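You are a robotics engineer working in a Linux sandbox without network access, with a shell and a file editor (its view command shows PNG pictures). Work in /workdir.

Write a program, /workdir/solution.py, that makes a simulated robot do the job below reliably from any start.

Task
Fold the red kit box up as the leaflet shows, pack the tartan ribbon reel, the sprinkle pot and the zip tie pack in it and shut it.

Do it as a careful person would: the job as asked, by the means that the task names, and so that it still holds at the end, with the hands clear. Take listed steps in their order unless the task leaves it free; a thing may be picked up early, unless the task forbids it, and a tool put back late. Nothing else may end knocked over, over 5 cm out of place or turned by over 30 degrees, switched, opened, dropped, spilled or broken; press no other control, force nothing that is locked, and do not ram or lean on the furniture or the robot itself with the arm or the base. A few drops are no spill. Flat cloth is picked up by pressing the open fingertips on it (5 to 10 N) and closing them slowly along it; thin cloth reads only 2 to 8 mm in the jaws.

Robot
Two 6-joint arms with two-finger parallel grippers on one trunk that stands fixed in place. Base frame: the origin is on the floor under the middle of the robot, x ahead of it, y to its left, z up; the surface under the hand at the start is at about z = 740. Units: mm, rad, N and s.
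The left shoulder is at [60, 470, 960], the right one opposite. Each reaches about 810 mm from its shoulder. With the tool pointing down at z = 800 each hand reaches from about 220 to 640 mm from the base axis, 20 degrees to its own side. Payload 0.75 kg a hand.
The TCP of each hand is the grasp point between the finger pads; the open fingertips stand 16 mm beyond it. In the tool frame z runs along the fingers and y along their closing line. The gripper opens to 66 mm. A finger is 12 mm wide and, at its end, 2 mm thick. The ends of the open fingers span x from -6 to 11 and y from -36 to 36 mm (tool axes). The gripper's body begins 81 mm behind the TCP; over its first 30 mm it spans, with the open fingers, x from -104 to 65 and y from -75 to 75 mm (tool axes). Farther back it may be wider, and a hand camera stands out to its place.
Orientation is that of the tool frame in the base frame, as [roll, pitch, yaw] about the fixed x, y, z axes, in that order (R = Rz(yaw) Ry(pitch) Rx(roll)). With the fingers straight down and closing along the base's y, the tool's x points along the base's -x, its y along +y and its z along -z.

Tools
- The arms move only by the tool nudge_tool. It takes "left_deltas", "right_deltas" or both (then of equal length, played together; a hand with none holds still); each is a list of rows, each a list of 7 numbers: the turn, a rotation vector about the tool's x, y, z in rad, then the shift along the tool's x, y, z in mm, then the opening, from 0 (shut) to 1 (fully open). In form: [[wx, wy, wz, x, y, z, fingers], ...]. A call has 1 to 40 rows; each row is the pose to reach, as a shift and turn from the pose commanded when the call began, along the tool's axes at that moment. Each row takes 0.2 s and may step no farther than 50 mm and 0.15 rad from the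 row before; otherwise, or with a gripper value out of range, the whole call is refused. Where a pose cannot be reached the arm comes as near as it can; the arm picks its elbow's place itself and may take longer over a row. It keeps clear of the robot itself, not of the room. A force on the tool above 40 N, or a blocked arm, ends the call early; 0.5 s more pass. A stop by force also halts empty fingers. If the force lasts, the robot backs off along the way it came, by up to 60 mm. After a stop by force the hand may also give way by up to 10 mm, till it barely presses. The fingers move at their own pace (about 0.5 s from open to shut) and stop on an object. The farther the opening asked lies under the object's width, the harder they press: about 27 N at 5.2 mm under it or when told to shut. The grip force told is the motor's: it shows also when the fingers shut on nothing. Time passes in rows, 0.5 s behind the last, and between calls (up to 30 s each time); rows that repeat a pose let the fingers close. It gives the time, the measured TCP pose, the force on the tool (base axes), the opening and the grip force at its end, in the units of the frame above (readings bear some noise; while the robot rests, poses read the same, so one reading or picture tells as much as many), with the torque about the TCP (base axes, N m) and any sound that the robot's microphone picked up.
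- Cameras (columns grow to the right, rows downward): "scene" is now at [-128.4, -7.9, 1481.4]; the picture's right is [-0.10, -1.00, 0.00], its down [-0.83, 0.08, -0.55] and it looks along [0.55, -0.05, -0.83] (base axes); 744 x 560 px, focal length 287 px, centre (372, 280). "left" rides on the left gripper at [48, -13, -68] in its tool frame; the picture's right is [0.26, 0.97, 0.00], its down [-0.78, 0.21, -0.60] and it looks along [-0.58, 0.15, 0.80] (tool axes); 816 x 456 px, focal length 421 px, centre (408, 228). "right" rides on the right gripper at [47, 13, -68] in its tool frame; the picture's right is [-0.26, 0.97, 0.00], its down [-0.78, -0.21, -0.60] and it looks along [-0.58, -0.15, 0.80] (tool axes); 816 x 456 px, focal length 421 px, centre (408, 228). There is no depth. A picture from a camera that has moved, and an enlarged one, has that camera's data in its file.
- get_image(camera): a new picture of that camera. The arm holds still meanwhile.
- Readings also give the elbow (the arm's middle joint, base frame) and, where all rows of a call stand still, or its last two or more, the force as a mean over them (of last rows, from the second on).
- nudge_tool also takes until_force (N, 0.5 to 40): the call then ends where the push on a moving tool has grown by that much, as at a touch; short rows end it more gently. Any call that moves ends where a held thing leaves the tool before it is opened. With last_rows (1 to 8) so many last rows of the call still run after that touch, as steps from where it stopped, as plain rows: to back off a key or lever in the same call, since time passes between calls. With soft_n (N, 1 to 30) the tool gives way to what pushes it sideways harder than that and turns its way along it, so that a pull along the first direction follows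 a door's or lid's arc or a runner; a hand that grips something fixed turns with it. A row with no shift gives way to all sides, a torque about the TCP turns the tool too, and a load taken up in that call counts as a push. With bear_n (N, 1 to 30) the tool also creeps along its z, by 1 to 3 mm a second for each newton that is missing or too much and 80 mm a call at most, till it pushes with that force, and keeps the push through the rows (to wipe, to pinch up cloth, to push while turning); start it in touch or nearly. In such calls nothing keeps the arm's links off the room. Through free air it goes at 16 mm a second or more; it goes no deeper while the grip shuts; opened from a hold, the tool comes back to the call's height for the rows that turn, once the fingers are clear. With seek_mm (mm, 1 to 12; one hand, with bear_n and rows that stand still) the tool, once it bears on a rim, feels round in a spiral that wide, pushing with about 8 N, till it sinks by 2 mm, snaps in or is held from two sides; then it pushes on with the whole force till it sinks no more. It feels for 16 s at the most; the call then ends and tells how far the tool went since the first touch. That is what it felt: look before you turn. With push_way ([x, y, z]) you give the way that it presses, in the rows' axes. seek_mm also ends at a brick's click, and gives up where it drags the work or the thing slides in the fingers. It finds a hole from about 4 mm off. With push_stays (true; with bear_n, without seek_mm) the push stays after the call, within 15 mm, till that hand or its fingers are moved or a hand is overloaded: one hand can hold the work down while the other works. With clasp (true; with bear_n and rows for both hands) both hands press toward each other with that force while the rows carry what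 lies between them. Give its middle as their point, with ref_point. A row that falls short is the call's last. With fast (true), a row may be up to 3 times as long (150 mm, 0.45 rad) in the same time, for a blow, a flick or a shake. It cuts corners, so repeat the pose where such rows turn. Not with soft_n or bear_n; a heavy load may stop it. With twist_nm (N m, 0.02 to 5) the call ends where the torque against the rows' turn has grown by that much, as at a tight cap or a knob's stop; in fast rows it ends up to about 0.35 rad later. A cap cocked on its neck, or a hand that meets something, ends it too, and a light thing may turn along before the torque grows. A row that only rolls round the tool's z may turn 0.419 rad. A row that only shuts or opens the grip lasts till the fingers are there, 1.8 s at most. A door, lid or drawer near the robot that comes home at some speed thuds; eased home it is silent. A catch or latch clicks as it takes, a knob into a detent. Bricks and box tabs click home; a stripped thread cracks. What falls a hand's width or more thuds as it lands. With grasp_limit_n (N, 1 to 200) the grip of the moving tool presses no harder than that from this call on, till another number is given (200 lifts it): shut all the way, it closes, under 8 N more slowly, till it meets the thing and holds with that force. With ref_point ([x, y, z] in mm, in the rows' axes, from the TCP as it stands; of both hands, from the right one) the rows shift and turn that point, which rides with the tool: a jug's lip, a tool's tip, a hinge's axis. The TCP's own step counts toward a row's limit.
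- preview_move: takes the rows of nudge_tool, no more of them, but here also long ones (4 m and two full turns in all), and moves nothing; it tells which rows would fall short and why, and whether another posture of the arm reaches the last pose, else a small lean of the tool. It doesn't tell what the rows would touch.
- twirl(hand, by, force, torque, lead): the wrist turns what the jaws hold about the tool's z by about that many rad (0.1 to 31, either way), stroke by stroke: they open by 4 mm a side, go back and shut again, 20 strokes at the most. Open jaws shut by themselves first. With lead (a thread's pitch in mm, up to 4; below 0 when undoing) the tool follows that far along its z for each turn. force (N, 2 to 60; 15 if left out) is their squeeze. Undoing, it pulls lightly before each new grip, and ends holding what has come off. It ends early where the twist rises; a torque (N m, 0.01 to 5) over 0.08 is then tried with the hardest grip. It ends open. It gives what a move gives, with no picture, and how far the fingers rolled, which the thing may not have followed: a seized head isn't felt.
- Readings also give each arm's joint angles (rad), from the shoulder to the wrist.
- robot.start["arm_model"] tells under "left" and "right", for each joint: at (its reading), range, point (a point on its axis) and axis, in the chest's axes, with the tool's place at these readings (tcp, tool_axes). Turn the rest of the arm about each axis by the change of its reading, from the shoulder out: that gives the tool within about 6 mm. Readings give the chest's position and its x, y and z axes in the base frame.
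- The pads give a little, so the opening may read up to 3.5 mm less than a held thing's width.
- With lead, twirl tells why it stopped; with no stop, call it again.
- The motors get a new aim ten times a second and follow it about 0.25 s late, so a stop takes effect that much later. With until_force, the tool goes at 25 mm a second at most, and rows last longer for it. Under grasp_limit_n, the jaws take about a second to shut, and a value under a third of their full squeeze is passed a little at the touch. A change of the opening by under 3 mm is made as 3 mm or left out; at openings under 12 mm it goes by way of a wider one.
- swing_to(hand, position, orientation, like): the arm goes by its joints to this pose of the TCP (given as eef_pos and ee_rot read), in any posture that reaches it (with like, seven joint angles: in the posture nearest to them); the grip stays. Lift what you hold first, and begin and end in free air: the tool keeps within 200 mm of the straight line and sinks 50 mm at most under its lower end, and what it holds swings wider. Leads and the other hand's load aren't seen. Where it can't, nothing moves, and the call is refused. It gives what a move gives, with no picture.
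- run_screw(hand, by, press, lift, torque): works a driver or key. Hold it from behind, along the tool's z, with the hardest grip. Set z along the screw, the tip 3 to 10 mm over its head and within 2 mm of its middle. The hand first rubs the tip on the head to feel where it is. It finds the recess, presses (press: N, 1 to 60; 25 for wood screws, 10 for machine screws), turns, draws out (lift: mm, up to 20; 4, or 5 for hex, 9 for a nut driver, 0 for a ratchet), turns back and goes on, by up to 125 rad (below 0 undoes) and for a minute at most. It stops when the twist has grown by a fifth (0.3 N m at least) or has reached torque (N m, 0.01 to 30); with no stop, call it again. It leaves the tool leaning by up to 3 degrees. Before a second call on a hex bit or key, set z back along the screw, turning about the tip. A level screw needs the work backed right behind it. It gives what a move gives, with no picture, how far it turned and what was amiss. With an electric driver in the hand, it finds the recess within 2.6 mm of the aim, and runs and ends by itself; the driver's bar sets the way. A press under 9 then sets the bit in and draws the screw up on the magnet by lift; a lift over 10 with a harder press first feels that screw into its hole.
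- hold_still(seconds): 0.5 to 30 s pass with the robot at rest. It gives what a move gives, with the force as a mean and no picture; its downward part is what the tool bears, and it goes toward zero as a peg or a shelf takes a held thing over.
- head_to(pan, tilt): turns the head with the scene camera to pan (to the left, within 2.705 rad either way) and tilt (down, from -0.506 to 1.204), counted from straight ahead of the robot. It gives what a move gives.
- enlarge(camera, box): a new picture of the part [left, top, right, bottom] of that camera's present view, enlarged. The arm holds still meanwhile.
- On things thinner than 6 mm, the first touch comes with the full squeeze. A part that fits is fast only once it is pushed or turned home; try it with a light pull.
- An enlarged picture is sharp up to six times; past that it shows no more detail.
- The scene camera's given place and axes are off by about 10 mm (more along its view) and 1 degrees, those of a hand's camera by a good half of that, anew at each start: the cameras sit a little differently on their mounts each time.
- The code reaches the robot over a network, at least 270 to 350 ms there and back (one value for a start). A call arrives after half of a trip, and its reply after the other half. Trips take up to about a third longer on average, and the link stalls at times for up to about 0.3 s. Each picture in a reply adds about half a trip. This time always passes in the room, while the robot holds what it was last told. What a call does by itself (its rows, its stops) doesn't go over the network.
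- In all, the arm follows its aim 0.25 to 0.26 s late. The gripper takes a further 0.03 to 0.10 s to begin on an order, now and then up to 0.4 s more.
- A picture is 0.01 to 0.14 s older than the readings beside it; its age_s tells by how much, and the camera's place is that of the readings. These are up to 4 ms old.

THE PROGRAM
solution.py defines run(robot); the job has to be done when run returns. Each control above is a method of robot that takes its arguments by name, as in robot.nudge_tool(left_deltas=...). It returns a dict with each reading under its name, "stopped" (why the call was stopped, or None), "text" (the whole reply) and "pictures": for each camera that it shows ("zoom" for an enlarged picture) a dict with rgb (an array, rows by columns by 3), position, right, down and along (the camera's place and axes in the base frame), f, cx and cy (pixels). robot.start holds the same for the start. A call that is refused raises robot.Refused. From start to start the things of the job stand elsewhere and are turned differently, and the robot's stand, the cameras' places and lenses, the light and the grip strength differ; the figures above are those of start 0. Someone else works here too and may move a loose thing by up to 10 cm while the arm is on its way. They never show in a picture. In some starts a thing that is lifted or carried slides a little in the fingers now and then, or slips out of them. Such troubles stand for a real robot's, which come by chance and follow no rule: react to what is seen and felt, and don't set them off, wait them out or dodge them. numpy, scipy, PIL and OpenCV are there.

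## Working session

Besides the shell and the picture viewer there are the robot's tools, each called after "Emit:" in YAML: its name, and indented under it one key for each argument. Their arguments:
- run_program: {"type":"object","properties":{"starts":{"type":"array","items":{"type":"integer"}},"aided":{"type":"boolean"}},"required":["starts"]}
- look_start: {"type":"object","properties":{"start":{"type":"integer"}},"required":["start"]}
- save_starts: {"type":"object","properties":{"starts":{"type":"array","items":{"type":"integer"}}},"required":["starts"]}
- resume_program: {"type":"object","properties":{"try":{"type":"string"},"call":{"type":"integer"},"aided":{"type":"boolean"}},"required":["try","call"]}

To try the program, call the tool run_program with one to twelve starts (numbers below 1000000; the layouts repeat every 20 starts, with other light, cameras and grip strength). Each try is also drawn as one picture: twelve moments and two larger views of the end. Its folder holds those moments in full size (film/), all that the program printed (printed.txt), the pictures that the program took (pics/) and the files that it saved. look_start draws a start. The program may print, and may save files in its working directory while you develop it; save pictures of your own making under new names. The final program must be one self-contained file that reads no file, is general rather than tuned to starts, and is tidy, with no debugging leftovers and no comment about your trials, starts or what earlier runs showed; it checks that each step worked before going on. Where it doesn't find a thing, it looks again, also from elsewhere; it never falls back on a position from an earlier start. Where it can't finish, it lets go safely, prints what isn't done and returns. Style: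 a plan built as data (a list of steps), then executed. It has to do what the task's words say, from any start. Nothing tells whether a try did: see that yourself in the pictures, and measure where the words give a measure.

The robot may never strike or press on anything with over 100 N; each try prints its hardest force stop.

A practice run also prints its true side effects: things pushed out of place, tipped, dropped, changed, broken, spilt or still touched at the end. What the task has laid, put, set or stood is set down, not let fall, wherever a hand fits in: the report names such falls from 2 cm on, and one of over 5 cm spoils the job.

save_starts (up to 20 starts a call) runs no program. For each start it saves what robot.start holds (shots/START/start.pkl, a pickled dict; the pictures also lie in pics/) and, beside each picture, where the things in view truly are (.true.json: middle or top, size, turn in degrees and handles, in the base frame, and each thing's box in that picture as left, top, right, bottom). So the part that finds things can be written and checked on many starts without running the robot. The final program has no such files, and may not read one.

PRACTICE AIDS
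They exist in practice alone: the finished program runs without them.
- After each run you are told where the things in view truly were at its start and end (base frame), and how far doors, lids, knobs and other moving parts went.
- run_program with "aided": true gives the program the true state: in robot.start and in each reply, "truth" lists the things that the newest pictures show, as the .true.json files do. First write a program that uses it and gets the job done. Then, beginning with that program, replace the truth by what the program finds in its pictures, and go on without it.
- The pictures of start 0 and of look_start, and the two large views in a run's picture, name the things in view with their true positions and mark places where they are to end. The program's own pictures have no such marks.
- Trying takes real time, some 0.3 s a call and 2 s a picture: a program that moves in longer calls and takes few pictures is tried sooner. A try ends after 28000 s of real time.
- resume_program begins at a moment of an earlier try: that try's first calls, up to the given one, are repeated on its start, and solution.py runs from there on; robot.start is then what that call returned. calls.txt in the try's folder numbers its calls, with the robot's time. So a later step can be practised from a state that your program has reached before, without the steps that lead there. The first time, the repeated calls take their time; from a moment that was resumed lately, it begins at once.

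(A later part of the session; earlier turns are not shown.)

View /workdir/pics/m.png

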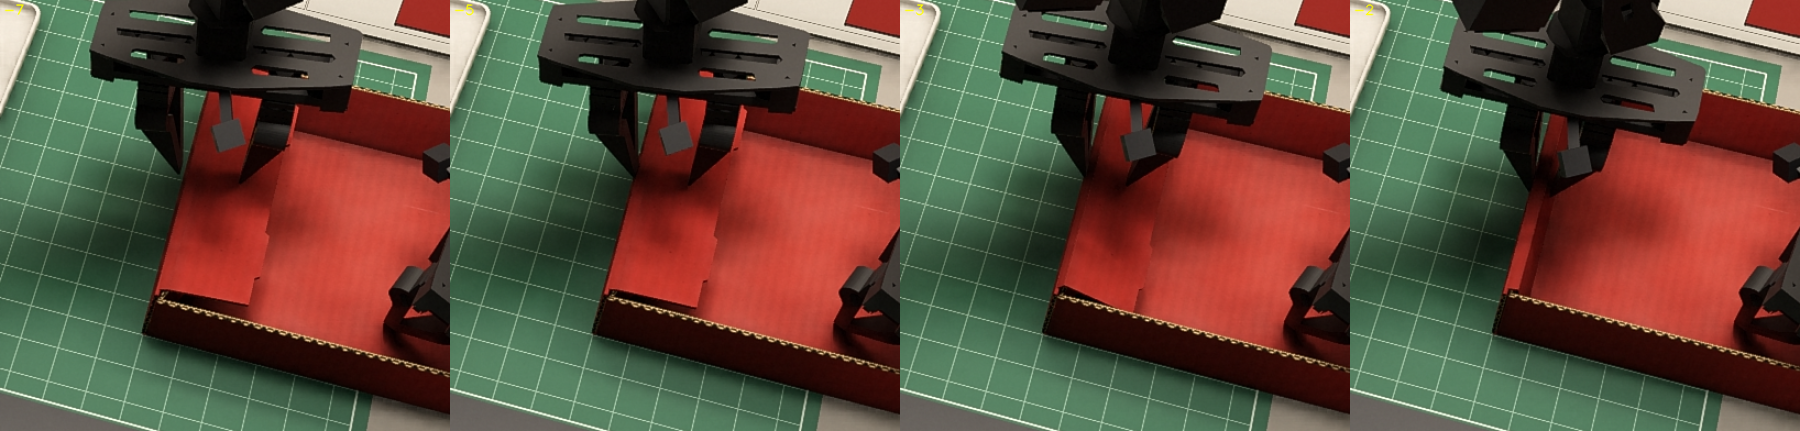

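```bash
cd /workdir && ls dev runs | head -120 && wc -l dev/*.py
```

```text
dev:
base0.py
cal.py
crop.py
dry.py
e1.py
e10.py
e11.py
e12.py
e13.py
e14.py
e2.py
e3.py
e4.py
e5.py
e6.py
e7.py
e8.py
e9.py
fing.py
flat.py
kin.py
lay.py
model.py
mont.py
moves.py
off.py
ortho.npy
plan.py
rig.py
show.py
t1.py
t10.py
t2.py
t3.py
t4.py
t5.py
t6.py
t7.py
t8.py
t9.py
tools.py
top.py

runs:
002_start9
003_start14
004_start14
005_start16
006_start14
007_start19
007_start5
008_start14
009_start14
010_start14
011_start14
012_start14
013_start14
014_start14
015_start14
016_start14
017_start14
018_start14
019_start14
020_start14
021_start14
022_start14
023_start14
024_start14
025_start14
026_start14
027_start14
028_start14
029_start14
030_start14
031_start14
032_start14
033_start14
034_start14
035_start14
036_start14
037_start14
038_start14
039_start14
040_start14
041_start14
042_start14
043_start14
044_start14
045_start14
046_start14
047_start14
048_start14
049_start14
   50 dev/base0.py
   44 dev/cal.py
    5 dev/crop.py
   16 dev/dry.py
   36 dev/e1.py
   22 dev/e10.py
   20 dev/e11.py
    8 dev/e12.py
   18 dev/e13.py
    5 dev/e14.py
   16 dev/e2.py
   15 dev/e3.py
   20 dev/e4.py
    4 dev/e5.py
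   18 dev/e6.py
   16 dev/e7.py
   27 dev/e8.py
   23 dev/e9.py
   29 dev/fing.py
   61 dev/flat.py
   39 dev/kin.py
    8 dev/lay.py
   42 dev/model.py
   12 dev/mont.py
  109 dev/moves.py
   11 dev/off.py
  132 dev/plan.py
  105 dev/rig.py
   13 dev/show.py
   11 dev/t1.py
   16 dev/t10.py
   26 dev/t2.py
   14 dev/t3.py
   42 dev/t4.py
   16 dev/t5.py
   21 dev/t6.py
   12 dev/t7.py
    9 dev/t8.py
   38 dev/t9.py
   49 dev/tools.py
   14 dev/top.py
 1192 total
```

```bash
cd /workdir && cat dev/kin.py dev/rig.py dev/fing.py dev/cal.py dev/tools.py dev/model.py
```

```text
import numpy as np
from scipy.spatial.transform import Rotation as Rot
SIGN={'left':-1.0,'right':1.0}
LO=np.array([-3.054,-1.815,0.035,-3.054,-1.832,-3.054]); HI=np.array([3.054,1.221,3.106,3.054,2.199,3.054])
TOOL=np.array([[0,0,1.],[0,1,0],[-1,0,0]])
def rx(a): c,s=np.cos(a),np.sin(a); return np.array([[1,0,0],[0,c,-s],[0,s,c]])
def ry(a): c,s=np.cos(a),np.sin(a); return np.array([[c,0,s],[0,1,0],[-s,0,c]])
def rz(a): c,s=np.cos(a),np.sin(a); return np.array([[c,-s,0],[s,c,0],[0,0,1]])
def pose(R,p):
    T=np.eye(4); T[:3,:3]=R; T[:3,3]=p; return T
def fk(hand,q,full=False):
    s=SIGN[hand]; o=np.array([60,-470*s,960.])
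    R0=rz(s*q[0]); R1=R0@ry(q[1]); e=o+R1@[60,0,300.]
    R2=R1@ry(q[2]-np.pi/2); w=e+R2@[300,0,0.]
    R3=R2@rx(s*q[3]); R4=R3@ry(q[4]); R5=R4@rx(s*q[5])
    T=pose(R5@TOOL,w+R5@[200.,0,0])
    if full:
        return T,np.array([o,o,e,w,w,w]),np.array([[0,0,s],R0[:,1],R0[:,1],s*R2[:,0],R3[:,1],s*R4[:,0]])
    return T
def q6(r,hand): return np.array(r[hand+'_joint angles'])[[0,1,3,4,5,6]]
def read_pose(r,hand): return pose(Rot.from_euler('xyz',r[hand+'_ee_rot']).as_matrix(),r[hand+'_eef_pos'])
UPPER=np.hypot(60,300); BEND=np.arctan2(60,300)
def ik(hand,T,near=None):
    """Joint angles (elbow up) for a tool pose, or None when out of reach."""
    s=SIGN[hand]; d=T[:3,3]-200*T[:3,2]-[60,-470*s,960.]
    r=np.hypot(d[0],d[1]); D=np.linalg.norm(d)
    if D>UPPER+299: return None
    t=np.pi/2-np.arctan2(d[2],r)-np.arccos(np.clip((UPPER**2+D*D-300**2)/(2*UPPER*D),-1,1))
    f=np.arctan2(UPPER*np.cos(t)-d[2],r-UPPER*np.sin(t))
    head=np.arctan2(d[1],d[0])
    M=(rz(head)@ry(f)).T@T[:3,:3]@TOOL.T
    b=np.arccos(np.clip(M[0,0],-1,1)); a=np.arctan2(M[1,0],-M[2,0]); c=np.arctan2(M[0,1],M[0,2])
    wrap=lambda v:(v+np.pi)%(2*np.pi)-np.pi
    qs=[np.array([s*head,t-BEND,f-t+BEND+np.pi/2,s*wrap(a+k*np.pi),b*(1-2*k),s*wrap(c+k*np.pi)]) for k in (0,1)]
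    return qs[0] if near is None else min(qs,key=lambda q:np.abs(q-near).sum())
def margin(q): return -1 if q is None else min((q-LO).min(),(HI-q).min())
def jac(hand,q,off=(0,0,0)):
    T,o,a=fk(hand,q,True); p=(T@[*off,1])[:3]
    return np.r_[np.cross(a,p-o).T/1000,a.T]
import pickle,base64
np.set_printoptions(suppress=True,linewidth=200)
def inv(T):
    o=np.eye(4); o[:3,:3]=T[:3,:3].T; o[:3,3]=-T[:3,:3].T@T[:3,3]; return o
DOWN=np.diag([-1.,1,-1])
def rotvec(R): return Rot.from_matrix(R).as_rotvec()
def orient(yaw=0,lean=0,toward=0):
    t=np.radians(toward)
    return Rot.from_rotvec(np.radians(lean)*np.array([np.sin(t),-np.cos(t),0])).as_matrix()@rz(np.radians(yaw))@DOWN
def between(A,B,t): return pose(A[:3,:3]@Rot.from_rotvec(rotvec(A[:3,:3].T@B[:3,:3])*t).as_matrix(),A[:3,3]+(B[:3,3]-A[:3,3])*t)
def steps(A,B,step,turn): return int(max(1,np.ceil(np.linalg.norm(B[:3,3]-A[:3,3])/step-1e-6),np.ceil(np.linalg.norm(rotvec(A[:3,:3].T@B[:3,:3]))/turn)))
def fill(A,B,step,turn):
    n=steps(A,B,step,turn); return [between(A,B,k/n) for k in range(1,n+1)]
def project(p,X):
    d=np.asarray(X)-p['position']; z=d@p['along']
    return np.stack([p['cx']+p['f']*(d@p['right'])/z,p['cy']+p['f']*(d@p['down'])/z],-1)
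def weight(h,q):
    T,o,a=fk(h,q,True); lev=lambda c,j:(a[j,1]*(c[0]-o[j,0])-a[j,0]*(c[1]-o[j,1]))*9.81e-3
    C=[(0.9,o[2],2),(0.55,o[3],4),(0.9,T[:3,3]-110*T[:3,2]-8*T[:3,0],6)]
    return np.array([sum(m*lev(c,j) for m,c,n in C if j<n) for j in range(6)])
SAG=np.array([0,2.85,1.5,9,5,0])*1e-3; BAND=np.array([3,12.5,8,3,5,3.3])*1e-3; BANDL=np.array([0,1.,0,0,0,0])*1e-3
STIFF=np.array([150,265,227,100,150,30.])
class Stuck(Exception): pass
class Arm:
    def __init__(s,h,r):
        s.h=h; s.cmd=read_pose(r,h); s.q=ik(h,s.cmd); s.way=np.zeros(6); s.grip=1.0; s.push=np.zeros(3); s.trim=np.zeros(6)
        s.offs=np.zeros(6); s.tool=np.eye(4); s.mount0=inv(s.cmd)@cam_pose(r['pictures'][h]); s.mount=s.mount0.copy()
    def goal(s): return fk(s.h,s.q+s.offs)@s.tool
    def solve(s,T,near=None): return ik(s.h,T@inv(s.tool),near)
    def command(s,q,push=None):
        s.way=np.clip(s.way+(q-s.q)/0.0015,-1,1); s.q=q; t=weight(s.h,q)
        if push is not None: s.push=np.array(push,float)
        return fk(s.h,q+getattr(s,'trim',0)-SAG*t+s.way*(BAND+BANDL*np.abs(t))+jac(s.h,q,(2,0,15))[:3].T@s.push/STIFF)
class Rig:
    def __init__(s,robot,state=None):
        s.robot=robot; s.r=robot.start; s.log=[]; s.n=0
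        if state: s.__dict__.update(state); return
        s.arm={h:Arm(h,s.r) for h in SIGN}; s.scene0={k:v for k,v in s.r['pictures']['scene'].items() if k!='rgb'}
    def mark(s,name):
        st={k:v for k,v in s.__dict__.items() if k not in('robot','r','log')}; st['arm']={h:a.__dict__ for h,a in s.arm.items()}
        pickle.dump(st,open(f'state_{name}.pkl','wb')); print('MARK',name,s.n)
    def call(s,name,**kw):
        r=getattr(s.robot,name)(**kw); s.n+=1
        if 't' in r:
            s.r=r
            extra=[l for l in r['text'].split('\n') if not l.startswith(('t:','left_','right_','chest','head','stops so')) and 'joints allow' not in l]
            if extra: print('  #',s.n,extra)
        return r
    def where(s,h):
        a=s.arm[h]; q=ik(h,read_pose(s.r,h),q6(s.r,h)); q=q6(s.r,h) if q is None else q
        return fk(h,q+a.offs)@a.tool
    def swing(s,h,T):
        a=s.arm[h]; q=a.solve(T)-a.offs; C=a.command(q)
        s.call('swing_to',hand=h,position=[float(v) for v in C[:3,3]],orientation=[float(v) for v in Rot.from_matrix(C[:3,:3]).as_euler('xyz')],like=[float(v) for v in np.insert(q,2,0)]); a.cmd=C
    def play(s,paths,grips={},pushes={},**kw):
        n=max(len(P) for P in paths.values()); C={}; G={}
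        for h,P in paths.items():
            a=s.arm[h]; qs=[]; q=a.q+a.offs
            for T in P:
                q=a.solve(T,q)
                if margin(q)<0.03: raise ValueError(f'no way {h} {T[:3,3]} {q}')
                qs.append(q-a.offs)
            F=np.array(pushes.get(h,a.push),float); F=F if F.ndim>1 else np.tile(F,(len(qs),1))
            C[h]=[a.command(q,f) for q,f in zip(qs,F)]; C[h]+=[C[h][-1]]*(n-len(P))
            g=grips.get(h,a.grip); G[h]=list(g)+[g[-1]]*(n-len(g)) if np.ndim(g) else [g]*n; a.grip=G[h][-1]
        rows=[]; last={h:s.arm[h].cmd for h in C}
        for k in range(n):
            m=max(steps(last[h],C[h][k],48,0.145) for h in C)
            for j in range(1,m+1): rows.append({h:(between(last[h],C[h][k],j/m),G[h][k]) for h in C})
            last={h:C[h][k] for h in C}
        for k in range(0,len(rows),40):
            args={}
            for h in C:
                I=inv(s.arm[h].cmd); R=[]
                for row in rows[k:k+40]:
                    D=I@row[h][0]; R.append([*map(float,rotvec(D[:3,:3])),*map(float,D[:3,3]),float(row[h][1])])
                args[h+'_deltas']=R; s.arm[h].cmd=row[h][0]
            s.call('nudge_tool',**args,**kw)
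            if s.r['stopped'] or 'out of reach' in s.r.get('text',''): raise Stuck('halted')
    def path(s,h,Ts,step=20,turn=0.1):
        P=[]; A=s.arm[h].goal()
        for T in Ts: P+=fill(A,T,step,turn); A=T
        return P
    def move(s,h,Ts,grip=None,step=20,turn=0.1,hold=0,push=None,**kw):
        if not isinstance(Ts,list): Ts=[Ts]
        s.play({h:s.path(h,Ts,step,turn)+[Ts[-1]]*hold},{} if grip is None else {h:grip},{} if push is None else {h:push},**kw)
    def jpath(s,h,T):
        a=s.arm[h].q+s.arm[h].offs; b=ik(h,T); assert margin(b)>0.03,b
        n=int(np.ceil(max(np.abs(b-a).max()/0.11,np.linalg.norm(T[:3,3]-fk(h,a)[:3,3])/38,steps(fk(h,a),T,38,0.125))))
        return [fk(h,a+(b-a)*k/n) for k in range(1,n+1)]
    def jmove(s,h,T,grip=None,hold=0): s.play({h:s.jpath(h,T)+[T]*hold},{} if grip is None else {h:grip})
    def shot(s,cam,tag='',box=None):
        r=s.call('get_image',camera=cam) if box is None else s.call('enlarge',camera=cam,box=[int(v) for v in box])
        p=list(r['pictures'].values())[0]
        s.log.append(dict(tag=tag,cam=cam,box=box,pic=p,r={k:v for k,v in s.r.items() if k not in('pictures','text')},truth=r.get('truth'),n=s.n))
        return p
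    def zoom(s,X,half,tag=''):
        c=project(s.scene0,X); half=half*s.scene0['f']/np.linalg.norm(X-s.scene0['position'])
        c=np.clip(c,[half,half*.75],[744-half,560-half*.75])
        return s.shot('scene',tag,[c[0]-half,c[1]-half*.75,c[0]+half,c[1]+half*.75])
    def save(s): pickle.dump(s.log,open('log.pkl','wb'))
def restore(robot):
    st=pickle.loads(base64.b64decode(STATE)); arms={}
    for h,d in st['arm'].items(): arms[h]=Arm.__new__(Arm); arms[h].__dict__.update(d)
    st['arm']=arms; return Rig(robot,st)
FINGER=np.array([-2.84,7.06,-0.19,1.56,0.365,0.194,0.459,0.103,15.62])
def finger_pts(F,side,gap,back=38):
    x0,x1,y0,y1,sx0,sx1,sy1,sy0,z=F
    return np.array([[x,side*(gap/2+y),z-d] for d in(0,back) for x in(x0-sx0*d,x1+sx1*d) for y in(y0+sy0*d,y1+sy1*d)])
def finger_edges(p,M,F,gap):
    out=[]
    for side in(1,-1):
        uv=proj(p,M,finger_pts(F,side,gap)); H=cv2.convexHull(uv.astype(np.float32),returnPoints=False)[:,0]
        out+=[(side,a,b) for a,b in zip(H,np.roll(H,-1)) if min(a,b)<4]
    return out
def finger_match(p,M,F,gap,reach):
    im=cv2.GaussianBlur(p['rgb'].max(2).astype(np.float32),(0,0),.8); h,w=im.shape; out=[]; s=np.arange(-reach-3,reach+3.1)
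    for side,a,b in finger_edges(p,M,F,gap):
        uv=proj(p,M,finger_pts(F,side,gap)); d=uv[b]-uv[a]; l=np.linalg.norm(d); n=np.array([d[1],-d[0]])/l
        if n@(uv[a]-uv.mean(0))<0: n=-n
        k=int(min(l/3,25))
        if k<1: continue
        c=uv[a]+((np.arange(k)+.5)/k)[:,None]*d; c=c[(c[:,0]>reach)&(c[:,0]<w-reach)&(c[:,1]>reach)&(c[:,1]<h-reach)]
        if not len(c): continue
        v=samp(im,c[:,None]+s[None,:,None]*n); g=v[:,2:-4]*-1+v[:,4:-2]
        sc=np.where((v[:,:-6]<70)&(v[:,6:]>v[:,:-6]+45),g,0); j=sc.argmax(1); r=np.arange(len(c)); ok=(sc[r,j]>0)&(j>0)&(j<sc.shape[1]-1); j=np.clip(j,1,sc.shape[1]-2)
        off=s[3:-3][j]+np.clip(.5*(g[r,j-1]-g[r,j+1])/np.minimum(g[r,j-1]-2*g[r,j]+g[r,j+1],-1e-3),-1,1)
        if ok.any(): out.append((side,a,b,(c+off[:,None]*n)[ok]))
    return out
def finger_res(p,M,F,gap,matches):
    U={s:proj(p,M,finger_pts(F,s,gap)) for s in(1,-1)}; out=[np.zeros(0)]
    for side,a,b,m in matches:
        d=U[side][b]-U[side][a]; out.append((m-U[side][a])@np.array([d[1],-d[0]])/np.linalg.norm(d))
    return np.concatenate(out)
PARK={'left':pose(DOWN,[330,480,1000]),'right':pose(DOWN,[330,-560,1000])}
def boxpose(x): return pose(rz(x[2]),[x[0],x[1],740])
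def solve_mount(a,pics):
    x=np.zeros(6); sg=np.r_[[.012]*3,[4]*3]
    for reach in(30,14,6,3):
        FM=[finger_match(p,a.mount0@twist(x),FINGER,gap,reach) for p,gap in pics]
        o=least_squares(lambda x:np.concatenate([finger_res(p,a.mount0@twist(x),FINGER,gap,m) for (p,gap),m in zip(pics,FM)]+[x/sg]),x,x_scale=sg,loss='cauchy',f_scale=reach/4); x=o.x
    a.mount=a.mount0@twist(x); print(a.h,'mount',np.degrees(x[:3]).round(2),x[3:].round(1),len(o.fun),o.fun.std().round(2))
def solve_cal(g,views,x0):
    P,N=flat_samples(2.0); sg=np.r_[15,15,.03,np.tile(np.r_[[.02]*6,.005,.005,.001,2,2,1],2)]
    def f(x):
        I=inv(boxpose(x)); Y={'left':x[3:15],'right':x[15:]}
        return np.concatenate([((proj(p,I@fk(h,q+Y[h][:6])@twist(Y[h][6:])@g.arm[h].mount,P[i])-m)*n).sum(1)*np.sqrt(12/len(i)) for h,p,q,(i,m,n) in views]+[(x-x0)/sg*0.7])
    o=least_squares(f,x0,x_scale=sg); x=o.x; g.B=boxpose(x)
    for h,y in(('left',x[3:15]),('right',x[15:])): g.arm[h].offs=y[:6]; g.arm[h].tool=twist(y[6:])
    return x,np.sqrt(np.mean(o.fun**2)*len(o.fun)/12/len(views))
def pick_views(g,h,count):
    rng=np.random.default_rng(0); a=g.arm[h]; P,N=flat_samples(8.0); P=P@g.B[:3,:3].T+g.B[:3,3]; C=[]; K=dict(f=421,cx=408,cy=228)
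    while len(C)<60:
        R=orient(rng.uniform(-150,150),rng.uniform(0,35),rng.uniform(0,360)); p=(g.B@[rng.uniform(-130,130),rng.uniform(-200,200),rng.uniform(70,170),1])[:3]; T=pose(R,p); q=ik(h,T)
        if margin(q)<0.3 or q[2]<0.6 or q[4]<0.5 or p[0]<270 or (T@[0,0,-200,1])[0]<230 or margin(ik(h,raised(T,max(880,p[2]))))<0.2: continue
        uv=proj(K,T@a.mount,P); vis=(uv[:,0]>0)&(uv[:,0]<816)&(uv[:,1]>0)&(uv[:,1]<np.where(np.abs(uv[:,0]-408)<130,456,110))&((P-(T@a.mount)[:3,3])@(T@a.mount)[:3,2]>50)
        if vis.sum()>55: C.append((T,q))
    info=np.eye(6)*1e-3; out=[]
    for k in range(count):
        Js=[jac(h,q)*np.array([1,1,1,.1,.1,.1])[:,None] for T,q in C]
        i=int(np.argmax([np.linalg.slogdet(info+J.T@J)[1] for J in Js])); info+=Js[i].T@Js[i]; out.append(C.pop(i))
    return [T for T,q in sorted(out,key=lambda c:c[1][5])]
def calibrate(g,b0):
    x0=np.r_[b0,np.zeros(24)]; g.B=boxpose(x0); views=[]
    for h in SIGN: g.swing(h,PARK[h])
    flat=g.zoom((g.B@[0,90,0,1])[:3],360,'flat')
    for h in('right','left'):
        a=g.arm[h]; pics=[]
        for k,T in enumerate(pick_views(g,h,8)):
            travel(g,h,T,880,grip=[1,.6][k%2],hold=3); p=g.shot(h,'cal'); pics.append((p,g.r[h+'_opening']))
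            if k in(1,7): solve_mount(a,pics)
            q=ik(h,cam_pose(p)@inv(a.mount0),q6(g.r,h)); o=fit_cam(p,inv(g.B)@fk(h,q+a.offs)@a.tool@a.mount)
            if o is None or o[2]>0.6: print('bad view'); continue
            views.append((h,p,q,o[1])); x,rms=solve_cal(g,views,x0)
        print(h,len(views),round(rms,2))
        travel(g,h,PARK[h],900)
    print('box',x[:2].round(1),np.degrees(x[2]).round(2),[(np.degrees(y[:9]).round(2),y[9:].round(1)) for y in(x[3:15],x[15:])])
    o=fit_cam(flat,inv(g.B)@cam_pose(flat),prior=(0.02,10)); g.scene=g.B@o[0]
def unit(v): v=np.array(v,float); return v/np.linalg.norm(v)
def frame(z,y):
    z=unit(z); y=unit(np.array(y,float)-z*(z@np.array(y,float))); return np.array([np.cross(y,z),y,z]).T
def tan(a): return np.tan(np.radians(a))
def put(g,R,p,off=(2.1,0,15.6)):
    """tool pose with the tool point off at box point p, box orientation R"""
    return g.B@pose(R,np.array(p,float)-R@np.array(off,float))
def raised(T,z): return pose(T[:3,:3],[T[0,3],T[1,3],z])
def travel(g,h,T,z=870,grip=None,hold=0):
    a=g.arm[h]; G=a.goal(); P=g.path(h,[raised(G,max(z,G[2,3]))],30); U=raised(T,max(z,T[2,3]))
    A=ik(h,P[-1],a.q); Bq=ik(h,U); assert margin(Bq)>0.03,(h,Bq)
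    n=int(max(np.abs(A-Bq).max()/0.11,np.linalg.norm(U[:3,3]-P[-1][:3,3])/38))+1
    P+=[fk(h,A+(Bq-A)*k/n) for k in range(1,n+1)]+fill(U,T,22,.1)+[T]*hold
    g.play({h:P},{} if grip is None else {h:grip})
def angles(g):
    out={}
    for t in g.log[-1]['truth'] or []:
        if 'now' in t and abs(t['now'])>0: out[t['name'][12:]]=t['now']
        if t['name']=='red kit box': out['box']=(*t['centre'],t['yaw'],t['tilt'])
    return out
def tipbox(g,h,off=(2.1,0,15.6)): return (inv(g.B)@g.where(h)@[*off,1])[:3].round(1)
def look(g,tag,p=(0,0,0),half=170,hand=None):
    if hand: g.shot(hand,tag)
    g.zoom((g.B@[*p,1])[:3],half,tag); print(tag,angles(g))
def arc(c,r,a0,a1,n,u):
    """points about the hinge point c; u is the flat panel's direction"""
    return [np.array(c,float)+r*(np.cos(a)*np.array(u,float)+np.sin(a)*np.array([0,0,1.])) for a in np.radians(np.linspace(a0,a1,n))]
def bdir(g,v): return g.B[:3,:3]@np.array(v,float)
def hold(g,h,R,p,N=10):
    travel(g,h,put(g,R,[p[0],p[1],16]),grip=0); g.move(h,put(g,R,[p[0],p[1],4]),step=4)
    g.play({h:[g.arm[h].goal()]*4},{},{h:[[0,0,-N*k/3] for k in(1,2,3,3)]}); print('hold',tipbox(g,h),g.r[h+'_wrist_force'])
def rebox(g):
    t=[t for t in g.log[-1]['truth'] if t['name']=='red kit box']
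    if t: g.B=boxpose([t[0]['centre'][0],t[0]['centre'][1],np.radians(t[0]['yaw'])])
def pick(g,h,R,p,off):
    best=None
    for s in(1,-1):
        Rr=R@np.diag([s,s,1.]); o=(off[0],off[1]*s,off[2]); q=ik(h,put(g,Rr,p,o))
        if q is not None and (best is None or abs(q[5])<best[0]): best=(abs(q[5]),Rr,o)
    return best[1:]
def span(g,A,Bp,x,s=1):
    """tool pose and opening with the two fingertips at box points A and Bp; x = hinge direction"""
    A=np.array(A,float);Bp=np.array(Bp,float); y=unit(Bp-A); z=np.cross(x,y); z=z if z[2]<0 else -z
    return put(g,frame(z,s*y),(A+Bp)/2),np.linalg.norm(Bp-A)/66
def under(c,u,L,a,th,d):
    """fingertip place that holds a panel (hinge c, flat direction u, length L) at angle a from below"""
    u=np.array(u,float); up=np.array([0,0,1.]); a=np.radians(a); t=np.radians(th+6)
    e=np.cos(a)*u+np.sin(a)*up; n=np.sin(a)*u-np.cos(a)*up; f=-np.sin(t)*u-np.cos(t)*up
    return np.array(c,float)+L*e+1.5*n+d*(f if a+t<np.pi/2 else -e)
UP=np.array([0,0,1.])
def both(half): return half+[(-x,y) for x,y in half[::-1]]
PANELS={'base':(None,(0,0),(0,1),both([(96.4,-101.7),(96.4,101.7)])),
 'front wall':('base',(0,-101.7),(0,-1),both([(97.5,-152.6),(97.5,-101.7)])),
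 'wall top':('front wall',(0,-152.6),(0,-1),both([(93,-159.5),(93,-152.6)])),
 'inner wall':('wall top',(0,-159.5),(0,-1),both([(90.3,-207.5),(93,-159.5)])),
 'back wall':('base',(0,101.7),(0,1),both([(96,101.7),(96,152.7)])),
 'lid':('back wall',(0,152.7),(0,1),both([(92,152.7),(92,346)])),
 'lid flap':('lid',(0,346),(0,1),both([(86.5,346),(75.5,389)]))}
for name,s in(('right',1),('left',-1)):
    flip=lambda P:[(s*x,y) for x,y in P][::s]
    PANELS[name+' side']=('base',(s*96.4,0),(s,0),flip([(96.4,-98.3),(146.6,-98.3),(146.6,98.3),(96.4,98.3)]))
    PANELS[name+' front ear']=(name+' side',(s*121,-98.3),(0,-1),flip([(99.4,-157.3),(134.5,-157.3),(144.3,-138),(144.3,-98.3),(99.4,-98.3)]))
    PANELS[name+' back ear']=(name+' side',(s*121,98.3),(0,1),flip([(99.4,98.3),(144.5,98.3),(144.5,137),(135,156.3),(99.4,156.3)]))
    PANELS[name+' lid wing']=('lid',(s*92,250),(s,0),flip([(92,158.5),(100,160),(109,166),(117.5,176),(126,189.5),(134.5,206),(134.5,322.5),(92,338.5)]))
def turn(axis,deg): return Rot.from_rotvec(np.radians(deg)*np.array(axis,float)).as_matrix()
def frames(A):
    """Pose of each panel in the box frame, for hinge angles A in degrees."""
    F={}
    for name,(parent,c,u,_) in PANELS.items():
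        if parent is None: F[name]=np.eye(4); continue
        R=turn(np.cross([*u,0],UP),A[name]); c=np.array([*c,1.5]); F[name]=F[parent]@pose(R,c-R@c)
    return F
def apply(T,P): return np.asarray(P,float)@T[:3,:3].T+T[:3,3]
FLAT={n:0.0 for n in PANELS if n!='base'}
def box_distance(P,lo,hi):
    d=np.maximum(np.array(lo)-P,P-np.array(hi)); return np.linalg.norm(np.maximum(d,0),axis=-1)+np.minimum(d.max(-1),0)
def hand_points(h,w):
    """Outline points of the hand in the tool frame; the first 16 are near the fingertips."""
    P=[(x,s*(w/2+y),15.6-d) for d in(0,10,22,36,50,66,86) for s in(1,-1) for x in(-2.84-.365*min(d,70),7.06+.194*d) for y in(.1*d,1.75+.46*min(d,62))]
    P+=[(x,y,z) for x in(-25,25) for y in np.linspace(-75,75,7) for z in(-76,-102)]
    P+=[(x,13*SIGN[h]+y,z) for x,z in((38,-62),(65,-82),(60,-110)) for y in(-22,22)]
    P+=[(x,y,z) for x in(-104,-65) for y in(-30,30) for z in(-90,-135)]
    return np.array(P,float)
def arm_spheres(h,q,w):
    T,o,_=fk(h,q,True)
    S=[(0,s*(w/2+y),z,r) for s in(1,-1) for y,z,r in((2,8,8),(7,-12,14),(13,-35,21),(17,-60,27))]
    S+=[(0,y,-88,28) for y in(-55,-28,0,28,55)]+[(48,13*SIGN[h],-84,30),(-48,0,-112,32),(-80,0,-112,32),(0,0,-125,42),(0,0,-165,42),(0,0,-205,48)]
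    S=np.array(S,float); fore=o[3]+np.array([.15,.35,.55,.75,1])[:,None]*(o[2]-o[3])
    return np.r_[np.c_[apply(T,S[:,:3]),S[:,3]],np.c_[fore,[45]*5]]
def sphere_gap(A,B):
    return (np.linalg.norm(A[:,None,:3]-B[None,:,:3],axis=-1)-A[:,None,3]-B[None,:,3]).min()
```

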